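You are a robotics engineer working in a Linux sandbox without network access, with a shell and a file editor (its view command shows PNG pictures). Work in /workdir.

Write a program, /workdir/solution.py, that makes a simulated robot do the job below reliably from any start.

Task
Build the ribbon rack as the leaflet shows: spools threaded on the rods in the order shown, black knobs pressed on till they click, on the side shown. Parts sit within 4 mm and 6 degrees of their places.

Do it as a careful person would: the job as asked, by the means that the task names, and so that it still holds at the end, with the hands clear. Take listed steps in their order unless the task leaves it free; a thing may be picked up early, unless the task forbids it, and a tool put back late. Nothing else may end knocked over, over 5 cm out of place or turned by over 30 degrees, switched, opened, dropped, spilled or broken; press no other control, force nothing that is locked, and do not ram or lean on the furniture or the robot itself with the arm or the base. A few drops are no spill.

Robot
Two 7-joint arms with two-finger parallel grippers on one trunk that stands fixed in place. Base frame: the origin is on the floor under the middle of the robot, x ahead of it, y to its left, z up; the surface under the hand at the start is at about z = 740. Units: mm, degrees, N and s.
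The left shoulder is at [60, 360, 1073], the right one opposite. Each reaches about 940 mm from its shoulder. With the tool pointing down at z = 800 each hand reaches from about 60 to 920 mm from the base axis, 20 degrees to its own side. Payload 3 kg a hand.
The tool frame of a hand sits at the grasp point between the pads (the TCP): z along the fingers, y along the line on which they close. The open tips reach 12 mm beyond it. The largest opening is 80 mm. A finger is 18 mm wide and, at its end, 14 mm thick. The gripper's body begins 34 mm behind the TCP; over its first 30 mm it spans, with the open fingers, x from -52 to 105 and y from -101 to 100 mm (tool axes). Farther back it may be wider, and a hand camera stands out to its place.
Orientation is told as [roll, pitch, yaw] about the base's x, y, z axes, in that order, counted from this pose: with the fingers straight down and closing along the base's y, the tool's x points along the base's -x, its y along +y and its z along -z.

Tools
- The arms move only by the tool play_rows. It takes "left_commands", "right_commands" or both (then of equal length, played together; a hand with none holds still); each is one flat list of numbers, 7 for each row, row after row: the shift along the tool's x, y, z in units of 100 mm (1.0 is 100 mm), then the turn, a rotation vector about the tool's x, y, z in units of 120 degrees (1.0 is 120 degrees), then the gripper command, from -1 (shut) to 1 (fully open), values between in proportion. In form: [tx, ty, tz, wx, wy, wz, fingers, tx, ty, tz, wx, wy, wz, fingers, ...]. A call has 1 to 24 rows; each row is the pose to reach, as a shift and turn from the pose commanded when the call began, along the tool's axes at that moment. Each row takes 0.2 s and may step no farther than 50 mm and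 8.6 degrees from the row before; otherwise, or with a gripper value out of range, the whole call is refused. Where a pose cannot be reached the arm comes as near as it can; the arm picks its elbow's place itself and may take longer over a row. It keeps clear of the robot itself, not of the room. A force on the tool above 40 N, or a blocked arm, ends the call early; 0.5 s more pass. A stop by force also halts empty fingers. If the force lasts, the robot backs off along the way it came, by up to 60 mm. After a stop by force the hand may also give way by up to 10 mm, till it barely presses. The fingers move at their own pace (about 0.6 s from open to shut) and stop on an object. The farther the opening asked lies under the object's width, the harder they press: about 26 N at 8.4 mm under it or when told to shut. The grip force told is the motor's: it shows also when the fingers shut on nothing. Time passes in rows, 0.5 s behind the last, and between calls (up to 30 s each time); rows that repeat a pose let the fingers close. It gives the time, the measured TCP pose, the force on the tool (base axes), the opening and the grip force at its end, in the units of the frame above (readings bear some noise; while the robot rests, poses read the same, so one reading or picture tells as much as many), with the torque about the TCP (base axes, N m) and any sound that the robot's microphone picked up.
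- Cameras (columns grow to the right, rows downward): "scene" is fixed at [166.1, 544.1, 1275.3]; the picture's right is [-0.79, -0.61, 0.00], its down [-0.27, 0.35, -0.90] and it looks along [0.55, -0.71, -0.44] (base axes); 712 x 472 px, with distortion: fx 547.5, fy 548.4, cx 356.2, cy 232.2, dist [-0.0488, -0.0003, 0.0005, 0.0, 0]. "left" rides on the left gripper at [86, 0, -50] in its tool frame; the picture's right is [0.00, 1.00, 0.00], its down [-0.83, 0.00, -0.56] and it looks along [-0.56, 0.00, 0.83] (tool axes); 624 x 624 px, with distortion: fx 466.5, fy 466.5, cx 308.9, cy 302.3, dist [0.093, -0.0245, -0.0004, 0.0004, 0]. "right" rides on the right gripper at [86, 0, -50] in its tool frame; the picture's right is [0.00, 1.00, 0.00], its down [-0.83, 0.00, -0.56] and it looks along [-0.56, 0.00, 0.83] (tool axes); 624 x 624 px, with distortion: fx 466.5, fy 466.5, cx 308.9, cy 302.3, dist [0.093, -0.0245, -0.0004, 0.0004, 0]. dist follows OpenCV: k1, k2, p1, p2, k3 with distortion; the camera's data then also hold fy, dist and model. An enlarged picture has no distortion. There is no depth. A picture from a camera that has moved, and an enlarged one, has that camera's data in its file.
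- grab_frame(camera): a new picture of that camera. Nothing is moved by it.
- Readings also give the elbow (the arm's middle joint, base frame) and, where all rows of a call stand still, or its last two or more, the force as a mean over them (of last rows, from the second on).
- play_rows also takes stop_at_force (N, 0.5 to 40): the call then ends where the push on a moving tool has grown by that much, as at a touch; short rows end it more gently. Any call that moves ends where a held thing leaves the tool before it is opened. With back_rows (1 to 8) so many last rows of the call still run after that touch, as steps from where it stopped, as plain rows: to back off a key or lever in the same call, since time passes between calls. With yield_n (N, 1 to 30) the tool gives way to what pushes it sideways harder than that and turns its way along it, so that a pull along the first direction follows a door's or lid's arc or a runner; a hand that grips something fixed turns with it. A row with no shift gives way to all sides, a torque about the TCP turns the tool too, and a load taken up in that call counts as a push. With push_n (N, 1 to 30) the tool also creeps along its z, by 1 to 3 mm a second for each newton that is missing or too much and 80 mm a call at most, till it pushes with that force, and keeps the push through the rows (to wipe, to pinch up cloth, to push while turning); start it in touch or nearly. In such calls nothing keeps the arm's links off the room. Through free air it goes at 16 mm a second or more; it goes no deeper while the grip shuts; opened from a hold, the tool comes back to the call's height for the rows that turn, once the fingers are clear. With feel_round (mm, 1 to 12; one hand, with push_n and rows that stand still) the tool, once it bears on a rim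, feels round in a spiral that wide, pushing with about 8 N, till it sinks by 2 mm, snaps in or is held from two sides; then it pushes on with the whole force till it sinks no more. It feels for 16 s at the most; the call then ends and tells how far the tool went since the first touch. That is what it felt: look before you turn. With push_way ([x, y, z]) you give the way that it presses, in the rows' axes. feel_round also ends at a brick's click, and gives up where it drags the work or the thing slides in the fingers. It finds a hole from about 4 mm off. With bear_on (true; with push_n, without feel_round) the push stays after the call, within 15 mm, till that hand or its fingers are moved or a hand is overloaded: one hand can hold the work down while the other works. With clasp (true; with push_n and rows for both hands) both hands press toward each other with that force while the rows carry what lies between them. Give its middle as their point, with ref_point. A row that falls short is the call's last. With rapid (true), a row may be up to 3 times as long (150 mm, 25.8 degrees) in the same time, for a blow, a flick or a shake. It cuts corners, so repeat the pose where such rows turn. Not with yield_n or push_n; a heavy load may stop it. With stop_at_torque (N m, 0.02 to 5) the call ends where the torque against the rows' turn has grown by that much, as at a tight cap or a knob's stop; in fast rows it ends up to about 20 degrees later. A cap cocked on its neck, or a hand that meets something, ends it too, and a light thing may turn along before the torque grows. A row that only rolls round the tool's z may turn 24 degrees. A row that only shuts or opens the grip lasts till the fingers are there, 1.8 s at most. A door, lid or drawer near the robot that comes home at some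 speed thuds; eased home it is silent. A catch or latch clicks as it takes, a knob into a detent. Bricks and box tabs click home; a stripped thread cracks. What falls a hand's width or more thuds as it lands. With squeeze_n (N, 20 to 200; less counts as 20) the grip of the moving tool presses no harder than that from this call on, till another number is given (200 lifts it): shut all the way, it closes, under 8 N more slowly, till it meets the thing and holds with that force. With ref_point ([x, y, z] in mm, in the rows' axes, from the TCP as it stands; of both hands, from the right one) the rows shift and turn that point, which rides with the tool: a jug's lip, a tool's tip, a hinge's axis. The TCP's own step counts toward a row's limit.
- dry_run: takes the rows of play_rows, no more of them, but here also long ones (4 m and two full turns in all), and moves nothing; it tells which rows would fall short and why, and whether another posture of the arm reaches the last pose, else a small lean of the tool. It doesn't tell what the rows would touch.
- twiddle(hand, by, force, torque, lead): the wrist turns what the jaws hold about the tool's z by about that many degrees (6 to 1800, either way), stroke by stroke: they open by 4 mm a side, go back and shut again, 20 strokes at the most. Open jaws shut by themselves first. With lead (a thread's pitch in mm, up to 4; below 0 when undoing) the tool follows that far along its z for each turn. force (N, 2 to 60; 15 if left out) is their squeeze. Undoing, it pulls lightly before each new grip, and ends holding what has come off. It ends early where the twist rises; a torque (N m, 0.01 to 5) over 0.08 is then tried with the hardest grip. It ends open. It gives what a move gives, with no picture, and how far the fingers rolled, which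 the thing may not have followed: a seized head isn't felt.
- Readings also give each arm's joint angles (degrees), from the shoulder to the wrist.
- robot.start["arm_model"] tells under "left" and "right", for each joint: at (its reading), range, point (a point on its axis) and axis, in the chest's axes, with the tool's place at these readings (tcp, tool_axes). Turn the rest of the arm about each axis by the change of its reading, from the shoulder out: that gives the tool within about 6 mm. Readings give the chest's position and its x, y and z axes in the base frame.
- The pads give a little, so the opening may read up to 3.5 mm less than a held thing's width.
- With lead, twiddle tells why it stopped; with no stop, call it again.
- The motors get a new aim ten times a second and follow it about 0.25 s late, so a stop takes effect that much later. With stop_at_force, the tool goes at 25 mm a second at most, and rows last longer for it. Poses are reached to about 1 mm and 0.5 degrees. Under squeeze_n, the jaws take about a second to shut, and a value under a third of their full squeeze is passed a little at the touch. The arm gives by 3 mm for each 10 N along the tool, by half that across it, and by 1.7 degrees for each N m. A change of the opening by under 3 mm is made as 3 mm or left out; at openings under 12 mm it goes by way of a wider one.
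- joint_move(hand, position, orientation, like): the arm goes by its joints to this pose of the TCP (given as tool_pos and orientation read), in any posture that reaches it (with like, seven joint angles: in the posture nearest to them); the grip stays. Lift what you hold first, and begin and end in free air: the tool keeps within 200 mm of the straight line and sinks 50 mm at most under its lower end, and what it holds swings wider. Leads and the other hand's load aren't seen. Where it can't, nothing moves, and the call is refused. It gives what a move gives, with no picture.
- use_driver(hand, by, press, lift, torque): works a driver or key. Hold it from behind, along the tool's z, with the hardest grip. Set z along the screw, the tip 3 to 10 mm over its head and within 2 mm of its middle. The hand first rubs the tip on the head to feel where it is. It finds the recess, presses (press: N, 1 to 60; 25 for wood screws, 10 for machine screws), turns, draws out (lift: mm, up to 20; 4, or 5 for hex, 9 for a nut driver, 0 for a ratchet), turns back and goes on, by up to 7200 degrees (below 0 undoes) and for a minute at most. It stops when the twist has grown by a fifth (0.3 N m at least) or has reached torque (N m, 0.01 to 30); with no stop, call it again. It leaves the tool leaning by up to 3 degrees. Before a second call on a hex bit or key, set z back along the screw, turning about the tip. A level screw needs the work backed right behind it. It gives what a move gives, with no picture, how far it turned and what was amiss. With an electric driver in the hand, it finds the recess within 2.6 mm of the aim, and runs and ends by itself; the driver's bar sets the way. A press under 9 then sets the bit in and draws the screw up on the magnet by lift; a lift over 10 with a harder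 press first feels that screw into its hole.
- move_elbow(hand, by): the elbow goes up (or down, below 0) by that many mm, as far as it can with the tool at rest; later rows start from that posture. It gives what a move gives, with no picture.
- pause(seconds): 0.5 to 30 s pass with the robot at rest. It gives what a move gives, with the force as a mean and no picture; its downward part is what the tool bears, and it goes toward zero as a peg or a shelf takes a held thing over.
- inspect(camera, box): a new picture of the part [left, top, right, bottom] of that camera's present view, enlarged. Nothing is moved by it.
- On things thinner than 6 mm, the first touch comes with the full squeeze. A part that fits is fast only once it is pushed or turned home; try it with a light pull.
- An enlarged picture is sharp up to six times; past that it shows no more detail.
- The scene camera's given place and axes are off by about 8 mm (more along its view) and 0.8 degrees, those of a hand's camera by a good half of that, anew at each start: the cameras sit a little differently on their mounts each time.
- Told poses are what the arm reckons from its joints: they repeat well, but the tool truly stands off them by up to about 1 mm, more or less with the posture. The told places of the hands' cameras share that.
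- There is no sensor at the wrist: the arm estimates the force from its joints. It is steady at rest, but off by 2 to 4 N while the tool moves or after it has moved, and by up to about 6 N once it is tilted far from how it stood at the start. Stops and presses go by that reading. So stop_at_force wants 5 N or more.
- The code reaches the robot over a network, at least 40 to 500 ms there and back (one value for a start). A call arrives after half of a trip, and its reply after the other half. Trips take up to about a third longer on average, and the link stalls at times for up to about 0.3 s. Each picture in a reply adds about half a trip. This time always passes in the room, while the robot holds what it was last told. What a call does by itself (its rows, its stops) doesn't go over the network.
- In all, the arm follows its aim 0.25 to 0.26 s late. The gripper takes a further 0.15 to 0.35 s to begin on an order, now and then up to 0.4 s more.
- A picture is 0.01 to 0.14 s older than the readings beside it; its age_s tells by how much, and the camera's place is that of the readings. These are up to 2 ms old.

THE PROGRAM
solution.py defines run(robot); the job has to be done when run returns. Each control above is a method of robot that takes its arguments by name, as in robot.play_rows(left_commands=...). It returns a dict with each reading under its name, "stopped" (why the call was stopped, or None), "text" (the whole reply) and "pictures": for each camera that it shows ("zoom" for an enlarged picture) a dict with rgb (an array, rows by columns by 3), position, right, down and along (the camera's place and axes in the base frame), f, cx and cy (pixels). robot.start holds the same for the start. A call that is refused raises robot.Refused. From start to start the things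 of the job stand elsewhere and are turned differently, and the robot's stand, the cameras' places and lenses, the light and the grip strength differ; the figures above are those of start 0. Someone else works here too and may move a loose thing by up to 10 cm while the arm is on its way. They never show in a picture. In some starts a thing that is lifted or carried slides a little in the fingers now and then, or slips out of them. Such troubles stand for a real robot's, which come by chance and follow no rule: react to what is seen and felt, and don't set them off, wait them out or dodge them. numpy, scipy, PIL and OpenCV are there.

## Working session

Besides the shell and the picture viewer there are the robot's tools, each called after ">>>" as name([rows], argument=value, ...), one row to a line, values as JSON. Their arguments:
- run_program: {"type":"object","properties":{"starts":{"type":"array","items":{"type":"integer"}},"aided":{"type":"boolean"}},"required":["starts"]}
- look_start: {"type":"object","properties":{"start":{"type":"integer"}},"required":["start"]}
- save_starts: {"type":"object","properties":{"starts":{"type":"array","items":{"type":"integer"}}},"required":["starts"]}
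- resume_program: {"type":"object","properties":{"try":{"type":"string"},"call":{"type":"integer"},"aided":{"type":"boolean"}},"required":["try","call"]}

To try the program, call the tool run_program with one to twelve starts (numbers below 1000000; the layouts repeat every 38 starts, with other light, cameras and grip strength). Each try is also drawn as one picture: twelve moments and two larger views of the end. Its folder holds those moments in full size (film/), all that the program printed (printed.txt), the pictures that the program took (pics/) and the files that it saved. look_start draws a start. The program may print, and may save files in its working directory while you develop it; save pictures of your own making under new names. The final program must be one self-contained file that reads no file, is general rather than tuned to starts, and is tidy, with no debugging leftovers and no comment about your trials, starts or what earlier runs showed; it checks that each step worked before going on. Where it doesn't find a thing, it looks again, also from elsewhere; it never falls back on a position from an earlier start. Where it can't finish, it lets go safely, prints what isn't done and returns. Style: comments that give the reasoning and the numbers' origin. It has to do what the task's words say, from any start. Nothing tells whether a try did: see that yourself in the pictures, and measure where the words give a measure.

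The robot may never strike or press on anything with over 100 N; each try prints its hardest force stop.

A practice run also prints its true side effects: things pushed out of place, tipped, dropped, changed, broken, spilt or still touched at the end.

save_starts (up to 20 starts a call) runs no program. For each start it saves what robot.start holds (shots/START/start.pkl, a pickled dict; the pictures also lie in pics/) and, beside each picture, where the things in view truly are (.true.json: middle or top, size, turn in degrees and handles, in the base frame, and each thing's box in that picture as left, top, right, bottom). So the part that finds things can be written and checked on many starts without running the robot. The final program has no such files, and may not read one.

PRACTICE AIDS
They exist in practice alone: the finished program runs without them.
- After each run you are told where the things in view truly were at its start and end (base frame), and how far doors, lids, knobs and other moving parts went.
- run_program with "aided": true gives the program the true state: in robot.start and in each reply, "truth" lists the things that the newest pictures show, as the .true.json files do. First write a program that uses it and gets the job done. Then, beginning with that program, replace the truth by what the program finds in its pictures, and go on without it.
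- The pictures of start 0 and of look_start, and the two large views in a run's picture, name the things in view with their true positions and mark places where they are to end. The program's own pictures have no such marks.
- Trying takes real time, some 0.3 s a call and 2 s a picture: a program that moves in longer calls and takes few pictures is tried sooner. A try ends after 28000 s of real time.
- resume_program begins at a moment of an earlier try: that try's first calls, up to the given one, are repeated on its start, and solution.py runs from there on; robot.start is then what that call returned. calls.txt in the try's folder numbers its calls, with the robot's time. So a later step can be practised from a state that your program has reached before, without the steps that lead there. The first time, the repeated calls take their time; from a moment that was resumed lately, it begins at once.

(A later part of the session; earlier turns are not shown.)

>>> run_program(starts=[127,128,129,130,131,132,133,134,135,136,137,138])

```text
start 127: the program ran to its end; ended at 802 s after 436 calls; force stops 0; side effects: none; picture: runs/056_start127/film.png
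truly, at the start (base frame, mm): ribbon rack base middle [779.0, 27.0, 758.0], turned -94.0 degrees; notched rack side middle [756.0, 145.0, 811.0], turned -91.0 degrees; cross rail middle [762.0, 197.0, 759.0], turned -3.0 degrees; ribbon rod middle [575.0, 120.0, 822.0], turned -91.0 degrees; small red ribbon spool middle [715.0, -251.0, 759.0], turned -91.0 degrees; small orange ribbon spool middle [725.0, 265.0, 759.0], turned -91.0 degrees; small yellow ribbon spool middle [618.0, -236.0, 759.0], turned -91.0 degrees; small green ribbon spool middle [516.0, 199.0, 758.0], turned 131.0 degrees; small teal ribbon spool middle [787.0, -263.0, 759.0], turned -91.0 degrees; notched rack side middle [750.0, -131.0, 811.0], turned -91.0 degrees; cross rail middle [720.0, -176.0, 759.0], turned -173.0 degrees; ribbon rod middle [571.0, -100.0, 822.0], turned -91.0 degrees; small blue ribbon spool middle [819.0, 263.0, 759.0], turned -91.0 degrees; small purple ribbon spool middle [622.0, -333.0, 759.0], turned -29.0 degrees; small pink ribbon spool middle [692.0, 356.0, 759.0], turned 180.0 degrees; small white ribbon spool middle [792.0, -335.0, 759.0], turned -7.0 degrees
truly, at the end (base frame, mm): ribbon rack base middle [706.0, 9.0, 758.0], turned -92.0 degrees; notched rack side middle [708.0, 71.0, 815.0], turned -92.0 degrees; cross rail middle [782.0, 7.0, 874.0], turned -92.0 degrees; ribbon rod middle [736.0, 18.0, 848.0], turned -1.0 degrees; small red ribbon spool middle [675.0, 52.0, 801.0], turned 178.0 degrees; small orange ribbon spool middle [674.0, 31.0, 801.0], turned 178.0 degrees; small yellow ribbon spool middle [674.0, 9.0, 801.0], turned -4.0 degrees; small green ribbon spool middle [673.0, -11.0, 801.0], turned -3.0 degrees; small teal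 ribbon spool middle [673.0, -32.0, 801.0], turned 178.0 degrees; notched rack side middle [704.0, -53.0, 815.0], turned -91.0 degrees; cross rail middle [630.0, 10.0, 794.0], turned -92.0 degrees; ribbon rod middle [674.0, 20.0, 803.0], turned 178.0 degrees; small blue ribbon spool middle [737.0, 49.0, 846.0], turned -2.0 degrees; small purple ribbon spool middle [736.0, 29.0, 846.0], turned 178.0 degrees; small pink ribbon spool middle [735.0, 9.0, 846.0], turned 179.0 degrees; small white ribbon spool middle [735.0, -12.0, 846.0], turned -2.0 degrees

start 128: the program ran to its end; ended at 897 s after 478 calls; force stops 0; side effects: none; picture: runs/056_start128/film.png
truly, at the start (base frame, mm): ribbon rack base middle [714.0, -142.0, 758.0], turned -90.0 degrees; notched rack side middle [738.0, -4.0, 811.0], turned -90.0 degrees; cross rail middle [781.0, 45.0, 759.0], turned -5.0 degrees; ribbon rod middle [558.0, -32.0, 822.0], turned -90.0 degrees; small red ribbon spool middle [634.0, -405.0, 759.0], turned 94.0 degrees; small orange ribbon spool middle [628.0, 109.0, 759.0], turned 73.0 degrees; small yellow ribbon spool middle [578.0, -490.0, 759.0], turned -142.0 degrees; small green ribbon spool middle [530.0, 136.0, 759.0], turned -172.0 degrees; small teal ribbon spool middle [800.0, -400.0, 759.0], turned -90.0 degrees; notched rack side middle [739.0, -280.0, 811.0], turned -90.0 degrees; cross rail middle [660.0, -339.0, 759.0], turned -175.0 degrees; ribbon rod middle [559.0, -252.0, 822.0], turned -90.0 degrees; small blue ribbon spool middle [799.0, 116.0, 759.0], turned -90.0 degrees; small purple ribbon spool middle [665.0, -482.0, 759.0], turned -90.0 degrees; small pink ribbon spool middle [663.0, 198.0, 759.0], turned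 -90.0 degrees; small white ribbon spool middle [760.0, -482.0, 759.0], turned -90.0 degrees
truly, at the end (base frame, mm): ribbon rack base middle [690.0, -142.0, 758.0], turned -90.0 degrees; notched rack side middle [690.0, -80.0, 815.0], turned -90.0 degrees; cross rail middle [614.0, -143.0, 794.0], turned -90.0 degrees; ribbon rod middle [719.0, -132.0, 848.0], turned -180.0 degrees; small red ribbon spool middle [657.0, -100.0, 801.0], turned 0.0 degrees; small orange ribbon spool middle [658.0, -120.0, 801.0], turned 0.0 degrees; small yellow ribbon spool middle [658.0, -141.0, 801.0], turned 0.0 degrees; small green ribbon spool middle [658.0, -161.0, 801.0], turned 1.0 degrees; small teal ribbon spool middle [657.0, -183.0, 801.0], turned 0.0 degrees; notched rack side middle [690.0, -204.0, 815.0], turned -90.0 degrees; cross rail middle [766.0, -142.0, 874.0], turned 90.0 degrees; ribbon rod middle [657.0, -132.0, 803.0], turned 180.0 degrees; small blue ribbon spool middle [720.0, -100.0, 846.0], turned -180.0 degrees; small purple ribbon spool middle [720.0, -121.0, 846.0], turned 0.0 degrees; small pink ribbon spool middle [719.0, -142.0, 846.0], turned -180.0 degrees; small white ribbon spool middle [720.0, -163.0, 846.0], turned -180.0 degrees

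start 129: the program ran to its end; ended at 980 s after 391 calls; force stops 1, the hardest at 69 N; side effects: ribbon rod on the floor; ribbon blue spool on the floor; ribbon purple spool on the floor; ribbon pink spool on the floor; ribbon white spool on the floor; ribbon black spool on the floor; picture: runs/056_start129/film.png
truly, at the start (base frame, mm): ribbon rack base middle [724.0, 5.0, 758.0], turned -90.0 degrees; notched rack side middle [750.0, 143.0, 811.0], turned -90.0 degrees; cross rail middle [755.0, 195.0, 759.0], turned -2.0 degrees; ribbon rod middle [570.0, 116.0, 822.0], turned -90.0 degrees; small red ribbon spool middle [703.0, -242.0, 759.0], turned 155.0 degrees; small orange ribbon spool middle [718.0, 263.0, 759.0], turned -90.0 degrees; small yellow ribbon spool middle [579.0, -342.0, 759.0], turned -172.0 degrees; small green ribbon spool middle [609.0, 184.0, 759.0], turned 92.0 degrees; small teal ribbon spool middle [809.0, -253.0, 759.0], turned -90.0 degrees; notched rack side middle [749.0, -133.0, 811.0], turned -90.0 degrees; cross rail middle [753.0, -185.0, 759.0], turned 2.0 degrees; ribbon rod middle [569.0, -104.0, 822.0], turned -90.0 degrees; small blue ribbon spool middle [791.0, 267.0, 759.0], turned -178.0 degrees; small purple ribbon spool middle [588.0, -189.0, 759.0], turned -175.0 degrees; small pink ribbon spool middle [620.0, 326.0, 759.0], turned 59.0 degrees; small white ribbon spool middle [768.0, -335.0, 759.0], turned -90.0 degrees
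truly, at the end (base frame, mm): ribbon rack base middle [700.0, 6.0, 758.0], turned -90.0 degrees; notched rack side middle [701.0, 68.0, 815.0], turned -90.0 degrees; cross rail middle [625.0, 6.0, 794.0], turned -91.0 degrees; ribbon rod middle [93.0, 613.0, 9.0], turned -143.0 degrees; small red ribbon spool middle [703.0, -242.0, 759.0], turned 155.0 degrees; small orange ribbon spool middle [718.0, 263.0, 759.0], turned -90.0 degrees; small yellow ribbon spool middle [579.0, -342.0, 759.0], turned -172.0 degrees; small green ribbon spool middle [609.0, 184.0, 759.0], turned 92.0 degrees; small teal ribbon spool middle [809.0, -253.0, 759.0], turned -90.0 degrees; notched rack side middle [700.0, -57.0, 815.0], turned -90.0 degrees; cross rail middle [777.0, 6.0, 874.0], turned 90.0 degrees; ribbon rod middle [569.0, -104.0, 822.0], turned -90.0 degrees; small blue ribbon spool middle [401.0, 1759.0, 10.0], turned 91.0 degrees; small pink ribbon spool middle [-226.0, 292.0, 10.0], turned -21.0 degrees; small black ribbon spool middle [22.0, -1400.0, 10.0], turned 167.0 degrees; black rod knob middle [562.0, 269.0, 761.0], turned 45.0 degrees
Trouble: the loaded rod met something as it was lifted.
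Not done, since a knob has come off its rod: the upper rod, the red spool, the orange spool, the yellow spool, the green spool, the teal spool, setting the lower knob on, pressing the lower knob home, the lower rod, checking the right side, checking the left side, checking the rear rail, checking the front rail, checking the upper rod.

start 130: the program ran to its end; ended at 1031 s after 435 calls; force stops 0; side effects: none; picture: runs/056_start130/film.png
truly, at the start (base frame, mm): ribbon rack base middle [718.0, -39.0, 758.0], turned -88.0 degrees; notched rack side middle [738.0, 100.0, 811.0], turned -88.0 degrees; cross rail middle [638.0, 137.0, 759.0], turned 7.0 degrees; ribbon rod middle [559.0, 66.0, 822.0], turned -88.0 degrees; small red ribbon spool middle [690.0, -350.0, 759.0], turned -117.0 degrees; small orange ribbon spool middle [520.0, 206.0, 759.0], turned 67.0 degrees; small yellow ribbon spool middle [602.0, -236.0, 759.0], turned 124.0 degrees; small green ribbon spool middle [716.0, 206.0, 759.0], turned 10.0 degrees; small teal ribbon spool middle [812.0, -294.0, 759.0], turned -88.0 degrees; notched rack side middle [747.0, -176.0, 811.0], turned -88.0 degrees; cross rail middle [785.0, -226.0, 759.0], turned 177.0 degrees; ribbon rod middle [566.0, -154.0, 822.0], turned -88.0 degrees; small blue ribbon spool middle [795.0, 222.0, 759.0], turned -88.0 degrees; small purple ribbon spool middle [603.0, -392.0, 759.0], turned -75.0 degrees; small pink ribbon spool middle [589.0, 292.0, 759.0], turned -180.0 degrees; small white ribbon spool middle [772.0, -392.0, 759.0], turned 94.0 degrees
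truly, at the end (base frame, mm): ribbon rack base middle [692.0, -39.0, 758.0], turned -88.0 degrees; notched rack side middle [689.0, 23.0, 815.0], turned -88.0 degrees; cross rail middle [616.0, -42.0, 794.0], turned 92.0 degrees; ribbon rod middle [722.0, -28.0, 848.0], turned -178.0 degrees; small red ribbon spool middle [566.0, -154.0, 790.0], turned 153.0 degrees; small orange ribbon spool middle [567.0, -153.0, 810.0], turned 97.0 degrees; small yellow ribbon spool middle [565.0, -154.0, 830.0], turned -131.0 degrees; small green ribbon spool middle [566.0, -154.0, 850.0], turned -79.0 degrees; small teal ribbon spool middle [799.0, -223.0, 759.0], turned -88.0 degrees; notched rack side middle [695.0, -101.0, 815.0], turned -88.0 degrees; cross rail middle [768.0, -36.0, 874.0], turned -88.0 degrees; ribbon rod middle [566.0, -154.0, 822.0], turned -88.0 degrees; small blue ribbon spool middle [721.0, 4.0, 846.0], turned -178.0 degrees; small pink ribbon spool middle [722.0, -37.0, 846.0], turned -178.0 degrees; small white ribbon spool middle [724.0, -57.0, 846.0], turned -178.0 degrees; small black ribbon spool middle [724.0, -78.0, 846.0], turned 2.0 degrees
Trouble: the teal is not where it was.
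Trouble: no grip takes the teal to its place.
Trouble: no grip takes the teal to its place.
Trouble: no grip takes the teal to its place.
Trouble: no grip takes the teal to its place.
Trouble: no grip takes the teal to its place.
Trouble: no grip takes the teal to its place.
Trouble: no grip takes the teal to its place.
Not done, since no grip takes the teal to its place: the teal spool, setting the lower knob on, pressing the lower knob home, the lower rod, checking the right side, checking the left side, checking the rear rail, checking the front rail, checking the upper rod.

start 131: the program ran to its end; ended at 990 s after 488 calls; force stops 0; side effects: none; picture: runs/056_start131/film.png
truly, at the start (base frame, mm): ribbon rack base middle [759.0, 51.0, 758.0], turned -91.0 degrees; notched rack side middle [787.0, 189.0, 811.0], turned -91.0 degrees; cross rail middle [667.0, 223.0, 759.0], turned -5.0 degrees; ribbon rod middle [607.0, 165.0, 822.0], turned -91.0 degrees; small red ribbon spool middle [745.0, -206.0, 759.0], turned -91.0 degrees; small orange ribbon spool middle [757.0, 310.0, 759.0], turned -91.0 degrees; small yellow ribbon spool middle [648.0, -191.0, 759.0], turned -91.0 degrees; small green ribbon spool middle [576.0, 296.0, 759.0], turned 122.0 degrees; small teal ribbon spool middle [839.0, -209.0, 759.0], turned -91.0 degrees; notched rack side middle [781.0, -87.0, 811.0], turned -91.0 degrees; cross rail middle [785.0, -139.0, 759.0], turned 1.0 degrees; ribbon rod middle [602.0, -55.0, 822.0], turned -91.0 degrees; small blue ribbon spool middle [851.0, 307.0, 759.0], turned -91.0 degrees; small purple ribbon spool middle [701.0, -287.0, 759.0], turned -91.0 degrees; small pink ribbon spool middle [609.0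, 391.0, 759.0], turned 90.0 degrees; small white ribbon spool middle [796.0, -290.0, 759.0], turned -91.0 degrees
truly, at the end (base frame, mm): ribbon rack base middle [736.0, 52.0, 758.0], turned -92.0 degrees; notched rack side middle [738.0, 114.0, 815.0], turned -92.0 degrees; cross rail middle [661.0, 54.0, 794.0], turned -92.0 degrees; ribbon rod middle [766.0, 60.0, 848.0], turned 178.0 degrees; small red ribbon spool middle [706.0, 95.0, 801.0], turned 178.0 degrees; small orange ribbon spool middle [705.0, 75.0, 801.0], turned 178.0 degrees; small yellow ribbon spool middle [705.0, 55.0, 801.0], turned 178.0 degrees; small green ribbon spool middle [704.0, 35.0, 801.0], turned 178.0 degrees; small teal ribbon spool middle [704.0, 14.0, 801.0], turned 178.0 degrees; notched rack side middle [735.0, -10.0, 815.0], turned -92.0 degrees; cross rail middle [812.0, 50.0, 874.0], turned 88.0 degrees; ribbon rod middle [705.0, 63.0, 803.0], turned 178.0 degrees; small blue ribbon spool middle [767.0, 92.0, 846.0], turned -2.0 degrees; small purple ribbon spool middle [766.0, 72.0, 846.0], turned 178.0 degrees; small pink ribbon spool middle [766.0, 49.0, 846.0], turned -1.0 degrees; small white ribbon spool middle [765.0, 29.0, 846.0], turned 178.0 degrees
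Trouble: no free way for the left arm.

start 132: the program ran to its end; ended at 1102 s after 511 calls; force stops 0; side effects: none; picture: runs/056_start132/film.png
truly, at the start (base frame, mm): ribbon rack base middle [770.0, -90.0, 758.0], turned -90.0 degrees; notched rack side middle [795.0, 48.0, 811.0], turned -90.0 degrees; cross rail middle [604.0, 63.0, 759.0], turned 7.0 degrees; ribbon rod middle [615.0, 20.0, 822.0], turned -90.0 degrees; small red ribbon spool middle [762.0, -348.0, 759.0], turned -90.0 degrees; small orange ribbon spool middle [585.0, 210.0, 759.0], turned -39.0 degrees; small yellow ribbon spool middle [630.0, -363.0, 759.0], turned 44.0 degrees; small green ribbon spool middle [665.0, 155.0, 759.0], turned -90.0 degrees; small teal ribbon spool middle [856.0, -348.0, 759.0], turned -90.0 degrees; notched rack side middle [795.0, -228.0, 811.0], turned -90.0 degrees; cross rail middle [719.0, -282.0, 759.0], turned 170.0 degrees; ribbon rod middle [615.0, -200.0, 822.0], turned -90.0 degrees; small blue ribbon spool middle [870.0, 124.0, 759.0], turned 1.0 degrees; small purple ribbon spool middle [661.0, -448.0, 759.0], turned 94.0 degrees; small pink ribbon spool middle [676.0, 237.0, 759.0], turned -74.0 degrees; small white ribbon spool middle [845.0, -431.0, 759.0], turned -178.0 degrees
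truly, at the end (base frame, mm): ribbon rack base middle [749.0, -90.0, 758.0], turned -90.0 degrees; notched rack side middle [749.0, -28.0, 815.0], turned -90.0 degrees; cross rail middle [673.0, -90.0, 794.0], turned 90.0 degrees; ribbon rod middle [779.0, -80.0, 848.0], turned -180.0 degrees; small red ribbon spool middle [718.0, -47.0, 801.0], turned 180.0 degrees; small orange ribbon spool middle [718.0, -67.0, 801.0], turned 0.0 degrees; small yellow ribbon spool middle [718.0, -87.0, 801.0], turned 0.0 degrees; small green ribbon spool middle [718.0, -108.0, 801.0], turned 0.0 degrees; small teal ribbon spool middle [718.0, -128.0, 801.0], turned 0.0 degrees; notched rack side middle [749.0, -152.0, 815.0], turned -90.0 degrees; cross rail middle [825.0, -90.0, 874.0], turned 90.0 degrees; ribbon rod middle [718.0, -79.0, 803.0], turned -180.0 degrees; small blue ribbon spool middle [779.0, -48.0, 846.0], turned -180.0 degrees; small purple ribbon spool middle [779.0, -68.0, 846.0], turned -180.0 degrees; small pink ribbon spool middle [779.0, -90.0, 846.0], turned 180.0 degrees; small white ribbon spool middle [779.0, -111.0, 846.0], turned 0.0 degrees
Trouble: the yellow is not where it was.
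Trouble: the loaded rod is not seen to have gone home.

start 133: the program ran to its end; ended at 3757 s after 1285 calls; force stops 0; side effects: ribbon knob on the floor; picture: runs/056_start133/film.png
truly, at the start (base frame, mm): ribbon rack base middle [770.0, 60.0, 758.0], turned -90.0 degrees; notched rack side middle [795.0, 198.0, 811.0], turned -90.0 degrees; cross rail middle [800.0, 250.0, 759.0], turned -2.0 degrees; ribbon rod middle [615.0, 170.0, 822.0], turned -90.0 degrees; small red ribbon spool middle [762.0, -198.0, 759.0], turned -90.0 degrees; small orange ribbon spool middle [586.0, 301.0, 759.0], turned 26.0 degrees; small yellow ribbon spool middle [646.0, -161.0, 759.0], turned 10.0 degrees; small green ribbon spool middle [543.0, 212.0, 756.0], turned 98.0 degrees; small teal ribbon spool middle [856.0, -198.0, 759.0], turned -90.0 degrees; notched rack side middle [795.0, -78.0, 811.0], turned -90.0 degrees; cross rail middle [800.0, -130.0, 759.0], turned 2.0 degrees; ribbon rod middle [615.0, -50.0, 822.0], turned -90.0 degrees; small blue ribbon spool middle [821.0, 312.0, 759.0], turned -61.0 degrees; small purple ribbon spool middle [647.0, -263.0, 759.0], turned 111.0 degrees; small pink ribbon spool middle [720.0, 400.0, 759.0], turned -90.0 degrees; small white ribbon spool middle [861.0, -286.0, 759.0], turned -177.0 degrees
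truly, at the end (base frame, mm): ribbon rack base middle [745.0, 60.0, 758.0], turned -90.0 degrees; notched rack side middle [746.0, 122.0, 815.0], turned -90.0 degrees; cross rail middle [821.0, 60.0, 874.0], turned -90.0 degrees; ribbon rod middle [776.0, 70.0, 848.0], turned 180.0 degrees; small red ribbon spool middle [616.0, -50.0, 790.0], turned -150.0 degrees; small orange ribbon spool middle [615.0, -51.0, 810.0], turned -109.0 degrees; small yellow ribbon spool middle [616.0, -50.0, 830.0], turned -34.0 degrees; small green ribbon spool middle [616.0, -50.0, 850.0], turned 113.0 degrees; small teal ribbon spool middle [614.0, -50.0, 870.0], turned 120.0 degrees; notched rack side middle [745.0, -2.0, 815.0], turned -90.0 degrees; cross rail middle [670.0, 60.0, 794.0], turned 90.0 degrees; ribbon rod middle [615.0, -50.0, 822.0], turned -90.0 degrees; small blue ribbon spool middle [777.0, 102.0, 846.0], turned 0.0 degrees; small pink ribbon spool middle [776.0, 59.0, 846.0], turned 0.0 degrees; small black ribbon spool middle [776.0, 18.0, 846.0], turned 0.0 degrees; black rod knob middle [776.0, -8.0, 848.0], turned 0.0 degrees
Trouble: the knob is not where it was.
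Trouble: the knob is not where it was.
Trouble: the knob is nowhere to be seen.
Trouble: the knob is nowhere to be seen.
Trouble: the knob is nowhere to be seen.
Trouble: the knob is nowhere to be seen.
Trouble: the knob is nowhere to be seen.
Trouble: the knob is nowhere to be seen.
Trouble: the knob is nowhere to be seen.
Trouble: the knob is nowhere to be seen.
Not done, since the knob is nowhere to be seen: setting the lower knob on, pressing the lower knob home, the lower rod, checking the right side, checking the left side, checking the rear rail, checking the front rail, checking the upper rod.

start 134: the program ran to its end; ended at 968 s after 480 calls; force stops 0; side effects: none; picture: runs/056_start134/film.png
truly, at the start (base frame, mm): ribbon rack base middle [770.0, 60.0, 758.0], turned -90.0 degrees; notched rack side middle [795.0, 198.0, 811.0], turned -90.0 degrees; cross rail middle [800.0, 250.0, 759.0], turned -2.0 degrees; ribbon rod middle [615.0, 170.0, 822.0], turned -90.0 degrees; small red ribbon spool middle [762.0, -198.0, 759.0], turned -90.0 degrees; small orange ribbon spool middle [762.0, 318.0, 759.0], turned -90.0 degrees; small yellow ribbon spool middle [661.0, -198.0, 759.0], turned -33.0 degrees; small green ribbon spool middle [545.0, 197.0, 756.0], turned 26.0 degrees; small teal ribbon spool middle [864.0, -228.0, 759.0], turned 106.0 degrees; notched rack side middle [795.0, -78.0, 811.0], turned -90.0 degrees; cross rail middle [795.0, -142.0, 759.0], turned 5.0 degrees; ribbon rod middle [615.0, -50.0, 822.0], turned -90.0 degrees; small blue ribbon spool middle [856.0, 318.0, 759.0], turned -90.0 degrees; small purple ribbon spool middle [760.0, -290.0, 759.0], turned 92.0 degrees; small pink ribbon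 spool middle [611.0, 394.0, 759.0], turned 1.0 degrees; small white ribbon spool middle [637.0, -115.0, 759.0], turned 94.0 degrees
truly, at the end (base frame, mm): ribbon rack base middle [747.0, 60.0, 758.0], turned -90.0 degrees; notched rack side middle [748.0, 122.0, 815.0], turned -90.0 degrees; cross rail middle [824.0, 60.0, 874.0], turned -90.0 degrees; ribbon rod middle [778.0, 69.0, 848.0], turned 0.0 degrees; small red ribbon spool middle [715.0, 102.0, 801.0], turned 179.0 degrees; small orange ribbon spool middle [715.0, 82.0, 801.0], turned 179.0 degrees; small yellow ribbon spool middle [715.0, 61.0, 801.0], turned 179.0 degrees; small green ribbon spool middle [715.0, 40.0, 801.0], turned 0.0 degrees; small teal ribbon spool middle [715.0, 19.0, 801.0], turned 0.0 degrees; notched rack side middle [748.0, -2.0, 815.0], turned -90.0 degrees; cross rail middle [672.0, 59.0, 794.0], turned 90.0 degrees; ribbon rod middle [715.0, 70.0, 803.0], turned 180.0 degrees; small blue ribbon spool middle [778.0, 101.0, 846.0], turned 0.0 degrees; small purple ribbon spool middle [778.0, 81.0, 846.0], turned 0.0 degrees; small pink ribbon spool middle [778.0, 58.0, 846.0], turned -180.0 degrees; small white ribbon spool middle [778.0, 37.0, 846.0], turned -180.0 degrees
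Trouble: the purple is not where it was.

start 135: the program ran to its end; ended at 980 s after 502 calls; force stops 0; side effects: none; picture: runs/056_start135/film.png
truly, at the start (base frame, mm): ribbon rack base middle [818.0, -27.0, 758.0], turned -178.0 degrees; notched rack side middle [795.0, 98.0, 811.0], turned -90.0 degrees; cross rail middle [800.0, 150.0, 759.0], turned -2.0 degrees; ribbon rod middle [615.0, 70.0, 822.0], turned -90.0 degrees; small red ribbon spool middle [762.0, -298.0, 759.0], turned -90.0 degrees; small orange ribbon spool middle [762.0, 218.0, 759.0], turned -90.0 degrees; small yellow ribbon spool middle [645.0, -312.0, 759.0], turned 117.0 degrees; small green ribbon spool middle [604.0, 202.0, 759.0], turned 30.0 degrees; small teal ribbon spool middle [856.0, -298.0, 759.0], turned -90.0 degrees; notched rack side middle [795.0, -178.0, 811.0], turned -90.0 degrees; cross rail middle [658.0, -219.0, 759.0], turned -171.0 degrees; ribbon rod middle [615.0, -150.0, 822.0], turned -90.0 degrees; small blue ribbon spool middle [856.0, 218.0, 759.0], turned -90.0 degrees; small purple ribbon spool middle [646.0, -400.0, 759.0], turned 94.0 degrees; small pink ribbon spool middle [685.0, 292.0, 759.0], turned 103.0 degrees; small white ribbon spool middle [815.0, -380.0, 759.0], turned -90.0 degrees
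truly, at the end (base frame, mm): ribbon rack base middle [731.0, -37.0, 758.0], turned -179.0 degrees; notched rack side middle [669.0, -39.0, 815.0], turned -179.0 degrees; cross rail middle [732.0, -113.0, 874.0], turned 1.0 degrees; ribbon rod middle [741.0, -67.0, 848.0], turned -89.0 degrees; small red ribbon spool middle [772.0, -5.0, 801.0], turned 90.0 degrees; small orange ribbon spool middle [752.0, -5.0, 801.0], turned 90.0 degrees; small yellow ribbon spool middle [732.0, -5.0, 801.0], turned 91.0 degrees; small green ribbon spool middle [711.0, -6.0, 801.0], turned 91.0 degrees; small teal ribbon spool middle [690.0, -6.0, 801.0], turned -89.0 degrees; notched rack side middle [793.0, -36.0, 815.0], turned -179.0 degrees; cross rail middle [729.0, 38.0, 794.0], turned -179.0 degrees; ribbon rod middle [740.0, -5.0, 803.0], turned 91.0 degrees; small blue ribbon spool middle [773.0, -66.0, 846.0], turned 91.0 degrees; small purple ribbon spool middle [753.0, -66.0, 846.0], turned 92.0 degrees; small pink ribbon spool middle [731.0, -67.0, 846.0], turned -88.0 degrees; small white ribbon spool middle [710.0, -67.0, 846.0], turned 91.0 degrees

start 136: the program ran to its end; ended at 1091 s after 542 calls; force stops 0; side effects: none; picture: runs/056_start136/film.png
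truly, at the start (base frame, mm): ribbon rack base middle [729.0, 14.0, 758.0], turned -91.0 degrees; notched rack side middle [757.0, 152.0, 811.0], turned -91.0 degrees; cross rail middle [763.0, 204.0, 759.0], turned -3.0 degrees; ribbon rod middle [576.0, 128.0, 822.0], turned -91.0 degrees; small red ribbon spool middle [715.0, -243.0, 759.0], turned -91.0 degrees; small orange ribbon spool middle [726.0, 273.0, 759.0], turned -91.0 degrees; small yellow ribbon spool middle [594.0, -187.0, 759.0], turned -96.0 degrees; small green ribbon spool middle [558.0, 263.0, 759.0], turned 120.0 degrees; small teal ribbon spool middle [809.0, -245.0, 759.0], turned -91.0 degrees; notched rack side middle [751.0, -124.0, 811.0], turned -91.0 degrees; cross rail middle [755.0, -176.0, 759.0], turned 1.0 degrees; ribbon rod middle [571.0, -92.0, 822.0], turned -91.0 degrees; small blue ribbon spool middle [820.0, 270.0, 759.0], turned -91.0 degrees; small purple ribbon spool middle [622.0, -316.0, 759.0], turned -24.0 degrees; small pink ribbon spool middle [686.0, 355.0, 759.0], turned -91.0 degrees; small white ribbon spool middle [797.0, -335.0, 759.0], turned 3.0 degrees
truly, at the end (base frame, mm): ribbon rack base middle [702.0, 15.0, 758.0], turned -91.0 degrees; notched rack side middle [704.0, 77.0, 815.0], turned -91.0 degrees; cross rail middle [626.0, 17.0, 794.0], turned -91.0 degrees; ribbon rod middle [733.0, 24.0, 848.0], turned 179.0 degrees; small red ribbon spool middle [672.0, 57.0, 801.0], turned 179.0 degrees; small orange ribbon spool middle [671.0, 37.0, 801.0], turned 179.0 degrees; small yellow ribbon spool middle [671.0, 17.0, 801.0], turned -1.0 degrees; small green ribbon spool middle [670.0, -4.0, 801.0], turned 179.0 degrees; small teal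 ribbon spool middle [670.0, -25.0, 801.0], turned 179.0 degrees; notched rack side middle [701.0, -47.0, 815.0], turned -91.0 degrees; cross rail middle [778.0, 13.0, 874.0], turned 88.0 degrees; ribbon rod middle [671.0, 26.0, 803.0], turned 179.0 degrees; small blue ribbon spool middle [734.0, 56.0, 846.0], turned -1.0 degrees; small purple ribbon spool middle [733.0, 36.0, 846.0], turned 179.0 degrees; small pink ribbon spool middle [732.0, 13.0, 846.0], turned -1.0 degrees; small white ribbon spool middle [732.0, -8.0, 846.0], turned -1.0 degrees
Trouble: the rail has slipped out of the left hand.
Trouble: the pink has slipped out of the left hand.
Trouble: no free way for the left arm.

start 137: the program ran to its end; ended at 897 s after 467 calls; force stops 0; side effects: none; picture: runs/056_start137/film.png
truly, at the start (base frame, mm): ribbon rack base middle [770.0, -40.0, 758.0], turned -90.0 degrees; notched rack side middle [795.0, 98.0, 811.0], turned -90.0 degrees; cross rail middle [604.0, 176.0, 759.0], turned 62.0 degrees; ribbon rod middle [615.0, 70.0, 822.0], turned -90.0 degrees; small red ribbon spool middle [773.0, -288.0, 759.0], turned -114.0 degrees; small orange ribbon spool middle [762.0, 218.0, 759.0], turned -90.0 degrees; small yellow ribbon spool middle [665.0, -285.0, 759.0], turned -90.0 degrees; small green ribbon spool middle [546.0, 20.0, 756.0], turned -171.0 degrees; small teal ribbon spool middle [856.0, -298.0, 759.0], turned -90.0 degrees; notched rack side middle [795.0, -178.0, 811.0], turned -90.0 degrees; cross rail middle [800.0, -230.0, 759.0], turned 2.0 degrees; ribbon rod middle [615.0, -150.0, 822.0], turned -90.0 degrees; small blue ribbon spool middle [856.0, 218.0, 759.0], turned -90.0 degrees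; small purple ribbon spool middle [720.0, -380.0, 759.0], turned -90.0 degrees; small pink ribbon spool middle [720.0, 300.0, 759.0], turned -90.0 degrees; small white ribbon spool middle [852.0, -390.0, 759.0], turned -6.0 degrees
truly, at the end (base frame, mm): ribbon rack base middle [746.0, -41.0, 758.0], turned -90.0 degrees; notched rack side middle [746.0, 21.0, 815.0], turned -90.0 degrees; cross rail middle [670.0, -42.0, 794.0], turned -90.0 degrees; ribbon rod middle [776.0, -31.0, 848.0], turned 0.0 degrees; small red ribbon spool middle [714.0, 1.0, 801.0], turned -170.0 degrees; small orange ribbon spool middle [714.0, -20.0, 801.0], turned 0.0 degrees; small yellow ribbon spool middle [714.0, -40.0, 801.0], turned 0.0 degrees; small green ribbon spool middle [714.0, -60.0, 801.0], turned 0.0 degrees; small teal ribbon spool middle [715.0, -83.0, 801.0], turned 1.0 degrees; notched rack side middle [746.0, -103.0, 815.0], turned -90.0 degrees; cross rail middle [822.0, -40.0, 874.0], turned 90.0 degrees; ribbon rod middle [714.0, -31.0, 803.0], turned -180.0 degrees; small blue ribbon spool middle [776.0, 1.0, 846.0], turned -180.0 degrees; small purple ribbon spool middle [776.0, -19.0, 846.0], turned -179.0 degrees; small pink ribbon spool middle [777.0, -41.0, 846.0], turned -180.0 degrees; small white ribbon spool middle [776.0, -62.0, 846.0], turned -180.0 degrees

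start 138: the program ran to its end; ended at 971 s after 487 calls; force stops 0; side effects: none; picture: runs/056_start138/film.png
truly, at the start (base frame, mm): ribbon rack base middle [770.0, 10.0, 758.0], turned -90.0 degrees; notched rack side middle [795.0, 148.0, 811.0], turned -90.0 degrees; cross rail middle [800.0, 200.0, 759.0], turned -2.0 degrees; ribbon rod middle [615.0, 120.0, 822.0], turned -90.0 degrees; small red ribbon spool middle [762.0, -248.0, 759.0], turned -90.0 degrees; small orange ribbon spool middle [577.0, 212.0, 759.0], turned -113.0 degrees; small yellow ribbon spool middle [634.0, -233.0, 759.0], turned 110.0 degrees; small green ribbon spool middle [710.0, 261.0, 759.0], turned 127.0 degrees; small teal ribbon spool middle [844.0, -256.0, 759.0], turned 88.0 degrees; notched rack side middle [795.0, -128.0, 811.0], turned -90.0 degrees; cross rail middle [800.0, -180.0, 759.0], turned 2.0 degrees; ribbon rod middle [615.0, -100.0, 822.0], turned -90.0 degrees; small blue ribbon spool middle [856.0, 268.0, 759.0], turned -90.0 degrees; small purple ribbon spool middle [657.0, -333.0, 759.0], turned 47.0 degrees; small pink ribbon spool middle [659.0, 351.0, 759.0], turned 105.0 degrees; small white ribbon spool middle [815.0, -330.0, 759.0], turned -90.0 degrees
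truly, at the end (base frame, mm): ribbon rack base middle [745.0, 9.0, 758.0], turned -90.0 degrees; notched rack side middle [746.0, 71.0, 815.0], turned -90.0 degrees; cross rail middle [670.0, 9.0, 794.0], turned -90.0 degrees; ribbon rod middle [776.0, 19.0, 848.0], turned 0.0 degrees; small red ribbon spool middle [713.0, 51.0, 801.0], turned -180.0 degrees; small orange ribbon spool middle [713.0, 31.0, 801.0], turned 0.0 degrees; small yellow ribbon spool middle [713.0, 10.0, 801.0], turned 0.0 degrees; small green ribbon spool middle [713.0, -10.0, 801.0], turned 0.0 degrees; small teal ribbon spool middle [713.0, -32.0, 801.0], turned -1.0 degrees; notched rack side middle [746.0, -53.0, 815.0], turned -90.0 degrees; cross rail middle [822.0, 10.0, 874.0], turned 90.0 degrees; ribbon rod middle [713.0, 19.0, 803.0], turned 0.0 degrees; small blue ribbon spool middle [776.0, 50.0, 846.0], turned -180.0 degrees; small purple ribbon spool middle [776.0, 29.0, 846.0], turned 0.0 degrees; small pink ribbon spool middle [776.0, 8.0, 846.0], turned 0.0 degrees; small white ribbon spool middle [777.0, -12.0, 846.0], turned -180.0 degrees
```

```bash
cd /workdir && ls runs/056_start130 runs/056_start130/pics | head -30; tail -n 5 runs/056_start130/calls.txt | cut -c1-250; echo; grep -n "" runs/056_start129/calls.txt | sed -n '305,335p' | cut -c1-260; cat src/dev.py
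```

```text
runs/056_start130:
calls.txt
film
film.png
pics
printed.txt
solution.py

runs/056_start130/pics:
000_left.json
000_left.png
000_right.json
000_right.png
000_scene.json
000_scene.png
005_zoom.json
005_zoom.png
008_zoom.json
008_zoom.png
011_zoom.json
011_zoom.png
013_zoom.json
013_zoom.png
016_zoom.json
016_zoom.png
018_zoom.json
018_zoom.png
023_zoom.json
023_zoom.png
026_zoom.json
431 1010.5 s joint_move
432 1010.9 s inspect
433 1013.6 s joint_move
434 1028.4 s pause
435 1030.7 s pause

305:305 553.2 s play_rows
306:306 573.2 s joint_move
307:307 575.0 s joint_move
308:308 577.1 s joint_move
309:309 579.0 s joint_move
310:310 580.0 s play_rows
311:311 580.0 s inspect
312:312 582.4 s play_rows
313:313 582.5 s inspect
314:314 585.0 s play_rows
315:315 586.7 s play_rows
316:316 588.1 s play_rows
317:317 590.2 s pause
318:318 591.4 s play_rows
319:319 593.5 s pause
320:320 595.4 s joint_move
321:321 596.9 s joint_move
322:322 597.0 s inspect
323:323 599.4 s joint_move
324:324 599.5 s inspect
325:325 603.5 s joint_move
326:326 603.6 s inspect
327:327 636.0 s joint_move
328:328 636.1 s inspect
329:329 638.4 s joint_move
330:330 638.5 s inspect
331:331 642.5 s joint_move
332:332 642.5 s inspect
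333:333 674.8 s joint_move
334:334 674.9 s inspect
335:335 677.0 s joint_move
import pickle as _pk, os as _os, time as _time
np.set_printoptions(precision=2, suppress=True, linewidth=200)
_LOG = [None]
def log(*a):
    if _LOG[0] is None: _LOG[0] = open('log.txt', 'a', buffering=1) if 'runs' in _os.getcwd() else False
    print(*a, file=_LOG[0] or None)
def extras(r):
    ex = {k: v for k, v in r.items() if not k.startswith(('left_', 'right_', 'chest', 'left joints', 'right joints')) and k not in ('t', 'text', 'truth', 'pictures') and v is not None and not k.startswith('stopped in')}
    if 'stopped' in ex: ex['stopped'] = ex['stopped'][:110]
    return ex or ''

def draw(view, matches, scale=1, crop=False):
    from PIL import Image, ImageDraw
    im = np.clip(view.image, 0, 255); im = (im / 255) ** 0.75 * 255
    im = Image.fromarray(im.astype(np.uint8)); im = im.resize((im.width * scale, im.height * scale), Image.BICUBIC); d = ImageDraw.Draw(im)
    allp = []
    for e in matches:
        if not len(e.points): continue
        ok = (e.weights > 0.5) & (np.abs(e.misses) < 1.5)
        for p, g in zip((e.pixels + 0.5) * scale, ok):
            d.rectangle([p[0] - .7, p[1] - .7, p[0] + .7, p[1] + .7], fill=(0, 255, 0) if g else (255, 0, 255))
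        p = (e.pixels.mean(0) + .5) * scale; allp.append(e.pixels * scale)
        d.text(tuple(p), f'{e.thing.name[:6]} {e.support:.2f}', fill=(255, 255, 0), stroke_width=1, stroke_fill=(0, 0, 0), font_size=13)
    if crop and allp:
        P = np.vstack(allp); c = (P.min(0) + P.max(0)) / 2; h = (P.max(0) - P.min(0)).max() / 2 + 20
        im = im.crop((int(c[0] - h), int(c[1] - h), int(c[0] + h), int(c[1] + h)))
    return im

_N = [0]
def save_view(arm, reply):
    _N[0] += 1; _TRUTH[0] = reply.get('truth')
    c = dict(reply['pictures']['zoom']); c['rgb'] = cv2.imencode('.png', np.asarray(c['rgb']))[1]
    c.update(tool=arm.tool, gap=arm.gap, side=arm.side, mount=arm.mount.copy(), truth=reply.get('truth'), call=_PRE[0] + getattr(arm.robot.robot, '_n', 0) - 1,
             reading={k: v for k, v in reply.items() if k not in ('pictures', 'truth')}, held=arm.held and (arm.held.kind, arm.held.name, arm.held.place), partner=(arm.partner.tool, arm.partner.gap))
    _pk.dump(c, open(f'v{_N[0]:03d}.pkl', 'wb'))
    d = untwist(arm.tool @ inv(arm.aim)); log(f'  view v{_N[0]:03d} call', c['call'], 'seen-aim', (arm.tool[:3, 3] - arm.aim[:3, 3]).round(2), d[3:].round(2))
class FakeArm:
    def __init__(s, side): s.mount = np.zeros(6); s.side = side; s.held = None
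    hand = property(lambda s: hand_things(s.tool, s.gap))
def load_view(f, arms=None):
    c = _pk.load(open(f, 'rb')); c['rgb'] = cv2.imdecode(c['rgb'], 1)
    arm = FakeArm(c['side']) if arms is None else arms.setdefault(c['side'], FakeArm(c['side']))
    if arms is None: arm.mount = c['mount']
    arm.tool, arm.gap = c['tool'], c['gap']
    arm.partner = FakeArm('x'); arm.partner.tool, arm.partner.gap = c.get('partner', (shift(z=3000), 80))
    v = View(arm, c); v.raw = c
    return v

_PRE = [0]
def checkpoint(w, name):
    link = w.robot; n = w.ncalls = _PRE[0] + link.robot._n - 1
    w.robot = None
    for a in w.arms: a.robot = None; a.reading = {k: v for k, v in a.reading.items() if k != 'pictures'}
    _pk.dump(_plain(w), open(f'state_{name}.pkl', 'wb'))
    w.robot = link
    for a in w.arms: a.robot = link
    log('CHECKPOINT', name, 'call', n, 't', max(a.reading['t'] for a in w.arms), 'clock', round(_time.time() - _T0))
_T0 = _time.time()
def _plain(w):
    import io
    class P(_pk.Pickler):
        def persistent_id(s, o):
            return o.__name__ if isinstance(o, type) and o.__name__ in globals() and o.__module__ == __name__ else None
    b = io.BytesIO(); P(b).dump(w.__dict__); return b.getvalue()
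def restore(cls, robot, path, pre=None):
    import io
    class U(_pk.Unpickler):
        def persistent_load(s, n): return globals()[n]
    w = cls.__new__(cls); w.__dict__.update(U(io.BytesIO(_pk.load(open(path, 'rb')))).load()); w.robot = robot = robot and Link(robot)
    _PRE[0] = pre or getattr(w, 'ncalls', 0)
    for a in w.arms:
        a.robot = robot
        if not hasattr(a, 'aim'): a.aim = a.tool
    return w
_TRUTH = [None]
def truth_of(arm, word):
    return [(t['name'][-9:], t['centre'], t['yaw'], t['tilt']) for t in _TRUTH[0] or [] if any(x in t['name'] for x in word.split())]
def go_on(robot, path, first, last=99, pre=None):
    w = restore(Builder, robot, path, pre)
    w.sides_in_order = lambda: w._order
    steps = w.steps(); del w.sides_in_order
    for k, (name, step, args) in enumerate(steps, 1):
        if first < k <= last:
            w.persist(step, *args); checkpoint(w, k)
    return w
```

View /workdir/runs/056_start130/film.png

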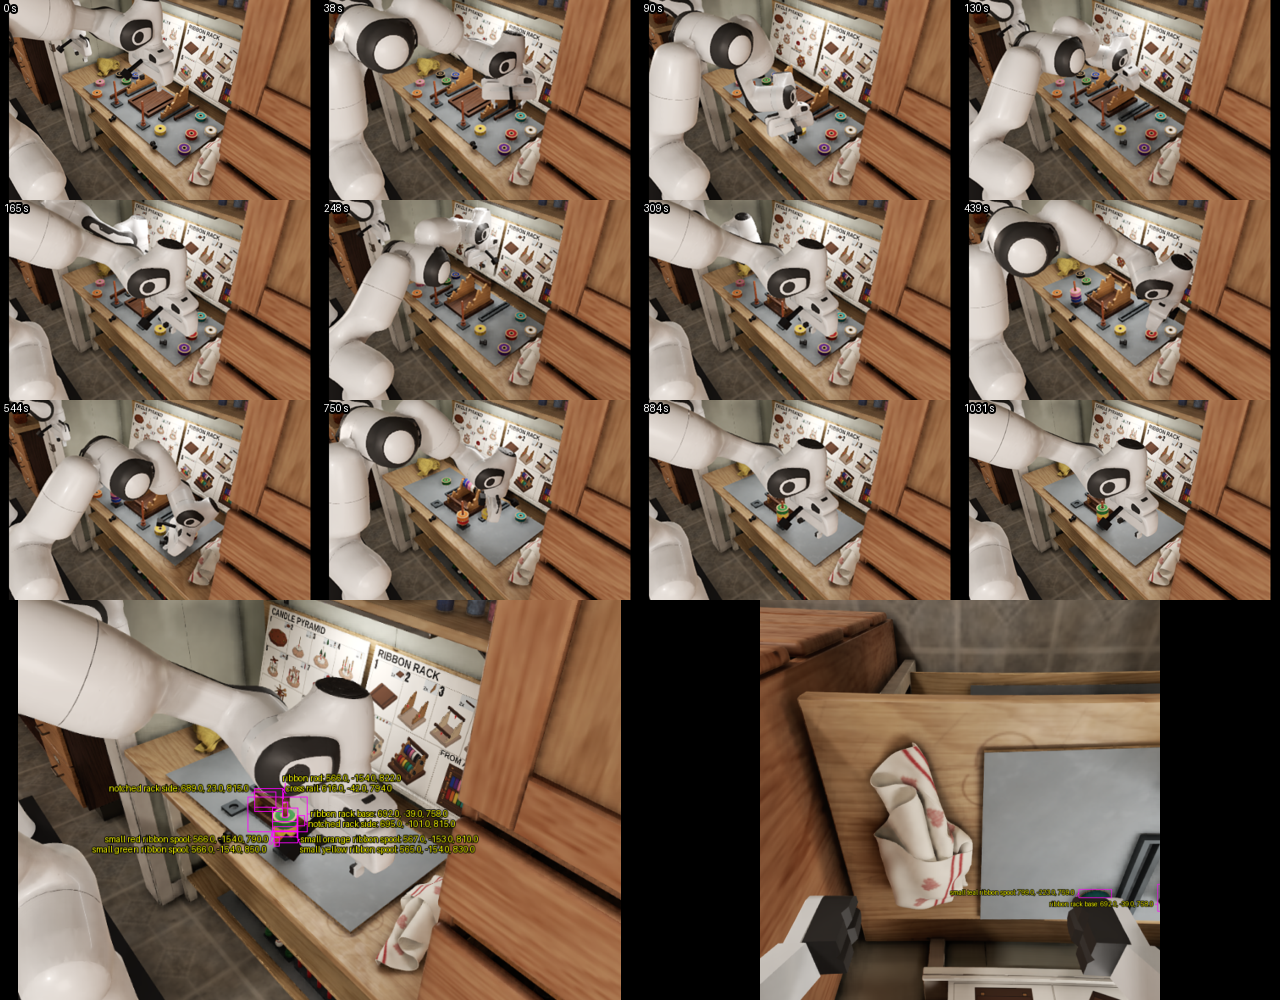

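View /workdir/runs/056_start133/film.png

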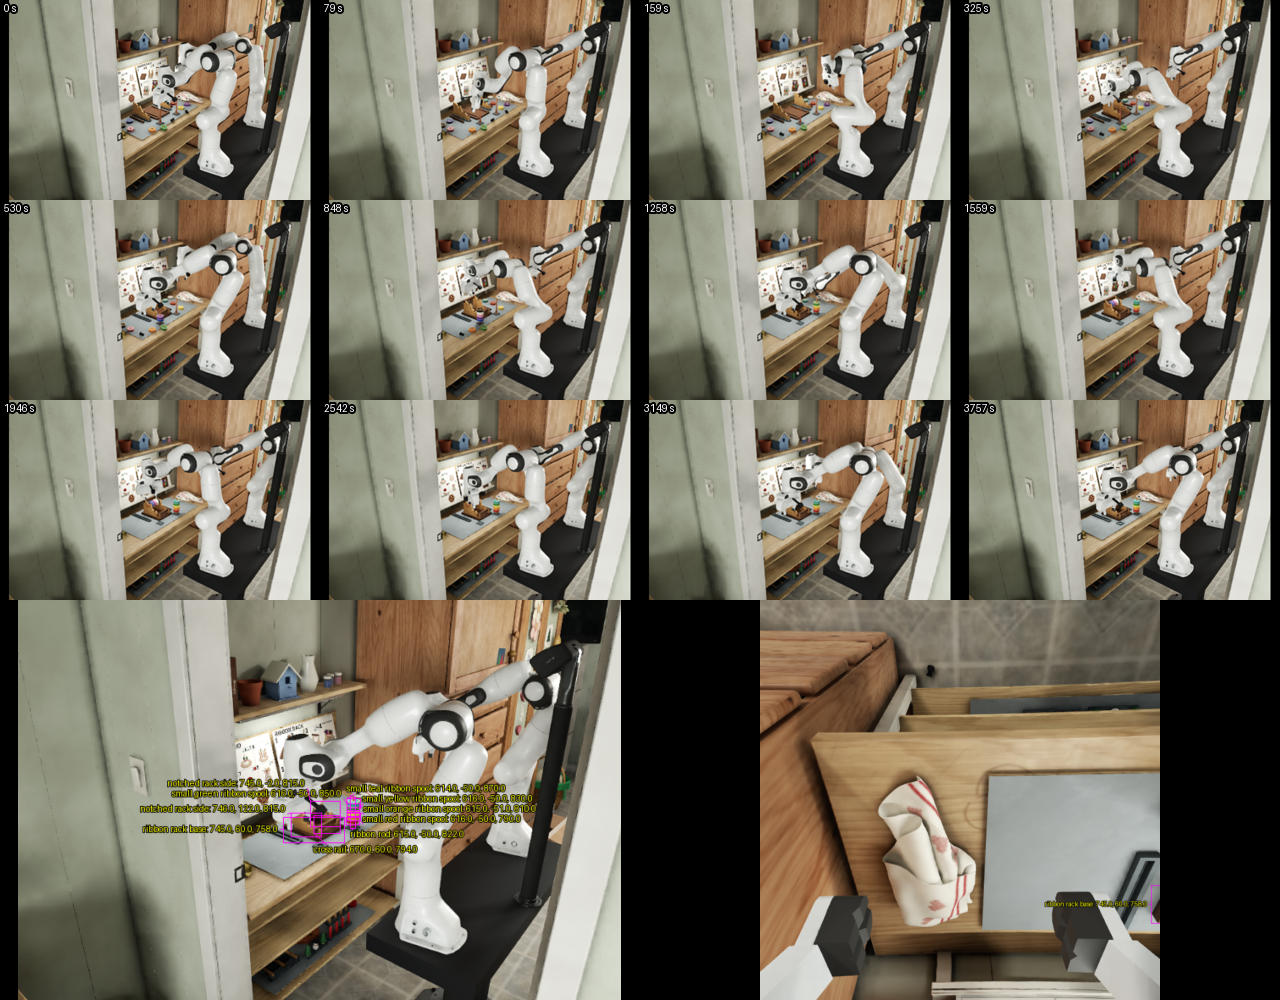

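```bash
cd /workdir && sed -n '1,110p' runs/056_start133/calls.txt | awk '{printf "%s:%s:%s ", $1,$2,substr($4,1,5)} END{print ""}'; ls runs/056_start133/pics | grep png | head -40 | tr '\n' ' '; cat runs/056_start133/pics/005_zoom.json; cat sheet.py
```

```text
1:2.1:joint 2:4.1:joint 3:5.9:joint 4:6.1:inspe 5:8.2:joint 6:8.4:inspe 7:10.1:joint 8:10.3:inspe 9:12.6:joint 10:12.8:inspe 11:16.6:joint 12:16.8:inspe 13:18.9:joint 14:19.2:inspe 15:22.7:joint 16:24.6:joint 17:26.6:joint 18:28.5:joint 19:28.7:inspe 20:30.7:joint 21:30.9:inspe 22:33.2:joint 23:33.4:inspe 24:37.2:joint 25:37.4:inspe 26:39.6:joint 27:39.8:inspe 28:72.4:joint 29:74.2:joint 30:75.5:play_ 31:79.2:joint 32:82.3:joint 33:83.5:joint 34:83.7:inspe 35:86.0:play_ 36:86.2:inspe 37:88.9:play_ 38:90.2:play_ 39:91.5:play_ 40:91.8:inspe 41:95.2:joint 42:97.0:joint 43:98.9:joint 44:101.0:joint 45:103.0:joint 46:103.2:inspe 47:105.3:play_ 48:107.0:play_ 49:108.4:play_ 50:110.3:play_ 51:110.5:inspe 52:142.2:joint 53:143.9:joint 54:144.9:joint 55:146.2:play_ 56:146.4:inspe 57:150.3:pause 58:152.5:pause 59:154.6:play_ 60:156.3:joint 61:156.6:inspe 62:158.8:joint 63:159.0:inspe 64:162.9:joint 65:163.1:inspe 66:189.1:joint 67:189.3:inspe 68:191.6:joint 69:191.9:inspe 70:195.7:joint 71:195.9:inspe 72:202.9:joint 73:203.1:inspe 74:208.6:joint 75:209.1:inspe 76:212.9:joint 77:214.7:joint 78:217.0:joint 79:219.1:joint 80:219.3:inspe 81:223.8:joint 82:224.0:inspe 83:229.9:joint 84:230.2:inspe 85:237.1:joint 86:237.3:inspe 87:242.4:joint 88:242.6:inspe 89:245.9:joint 90:246.2:inspe 91:248.8:joint 92:249.0:inspe 93:253.2:joint 94:253.4:inspe 95:260.6:play_ 96:263.3:joint 97:263.5:inspe 98:266.1:play_ 99:266.3:inspe 100:269.0:play_ 101:270.3:play_ 102:271.7:play_ 103:271.9:inspe 104:273.2:joint 105:273.4:inspe 106:275.3:play_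 107:275.5:inspe 108:277.0:play_ 109:278.9:play_ 110:280.8:play_ 
000_left.png 000_right.png 000_scene.png 005_zoom.png 007_zoom.png 009_zoom.png 012_zoom.png 014_zoom.png 017_zoom.png 023_zoom.png 026_zoom.png 028_zoom.png 031_zoom.png 033_zoom.png 042_zoom.png 045_zoom.png 050_zoom.png 058_zoom.png 064_zoom.png 070_zoom.png 076_zoom.png 079_zoom.png 081_zoom.png 084_zoom.png 086_zoom.png 088_zoom.png 091_zoom.png 093_zoom.png 099_zoom.png 1000_zoom.png 1002_zoom.png 1006_zoom.png 1008_zoom.png 1010_zoom.png 1012_zoom.png 1014_zoom.png 1017_zoom.png 101_zoom.png 1020_zoom.png 1022_zoom.png {"position": [500.2, -39.9, 1133.5], "right": [0.0045, 1.0, -0.0026], "down": [0.9378, -0.0033, 0.3472], "along": [0.3472, -0.004, -0.9378], "f": 482.6, "cx": 309.2, "cy": 302.5, "age_s": 0.05}import sys,pickle,glob,numpy as np
from PIL import Image, ImageDraw
def sheet(ims,out,cols=3,size=None,labels=None):
    ims=[Image.fromarray(np.asarray(i).astype(np.uint8)) if not isinstance(i,Image.Image) else i.convert('RGB') for i in ims]
    if size: ims=[i.resize((size,int(size*i.height/i.width)),Image.LANCZOS) for i in ims]
    w=max(i.width for i in ims);h=max(i.height for i in ims)
    W=Image.new('RGB',(w*min(cols,len(ims)),h*((len(ims)+cols-1)//cols)))
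    for k,i in enumerate(ims):
        W.paste(i,((k%cols)*w,(k//cols)*h))
        if labels: ImageDraw.Draw(W).text(((k%cols)*w+4,(k//cols)*h+2),str(labels[k]),fill=(255,255,0),font_size=16,stroke_width=1,stroke_fill=(0,0,0))
    W.save(out)
if __name__=='__main__':
    cols,size=int(sys.argv[1]),int(sys.argv[2]); fs=sys.argv[3:]
    sheet([pickle.load(open(f,'rb'))['rgb'] if f.endswith('pkl') else Image.open(f) for f in fs],'v/a.png',cols,size or None,[f.split('/')[-1][:-4] for f in fs])
```

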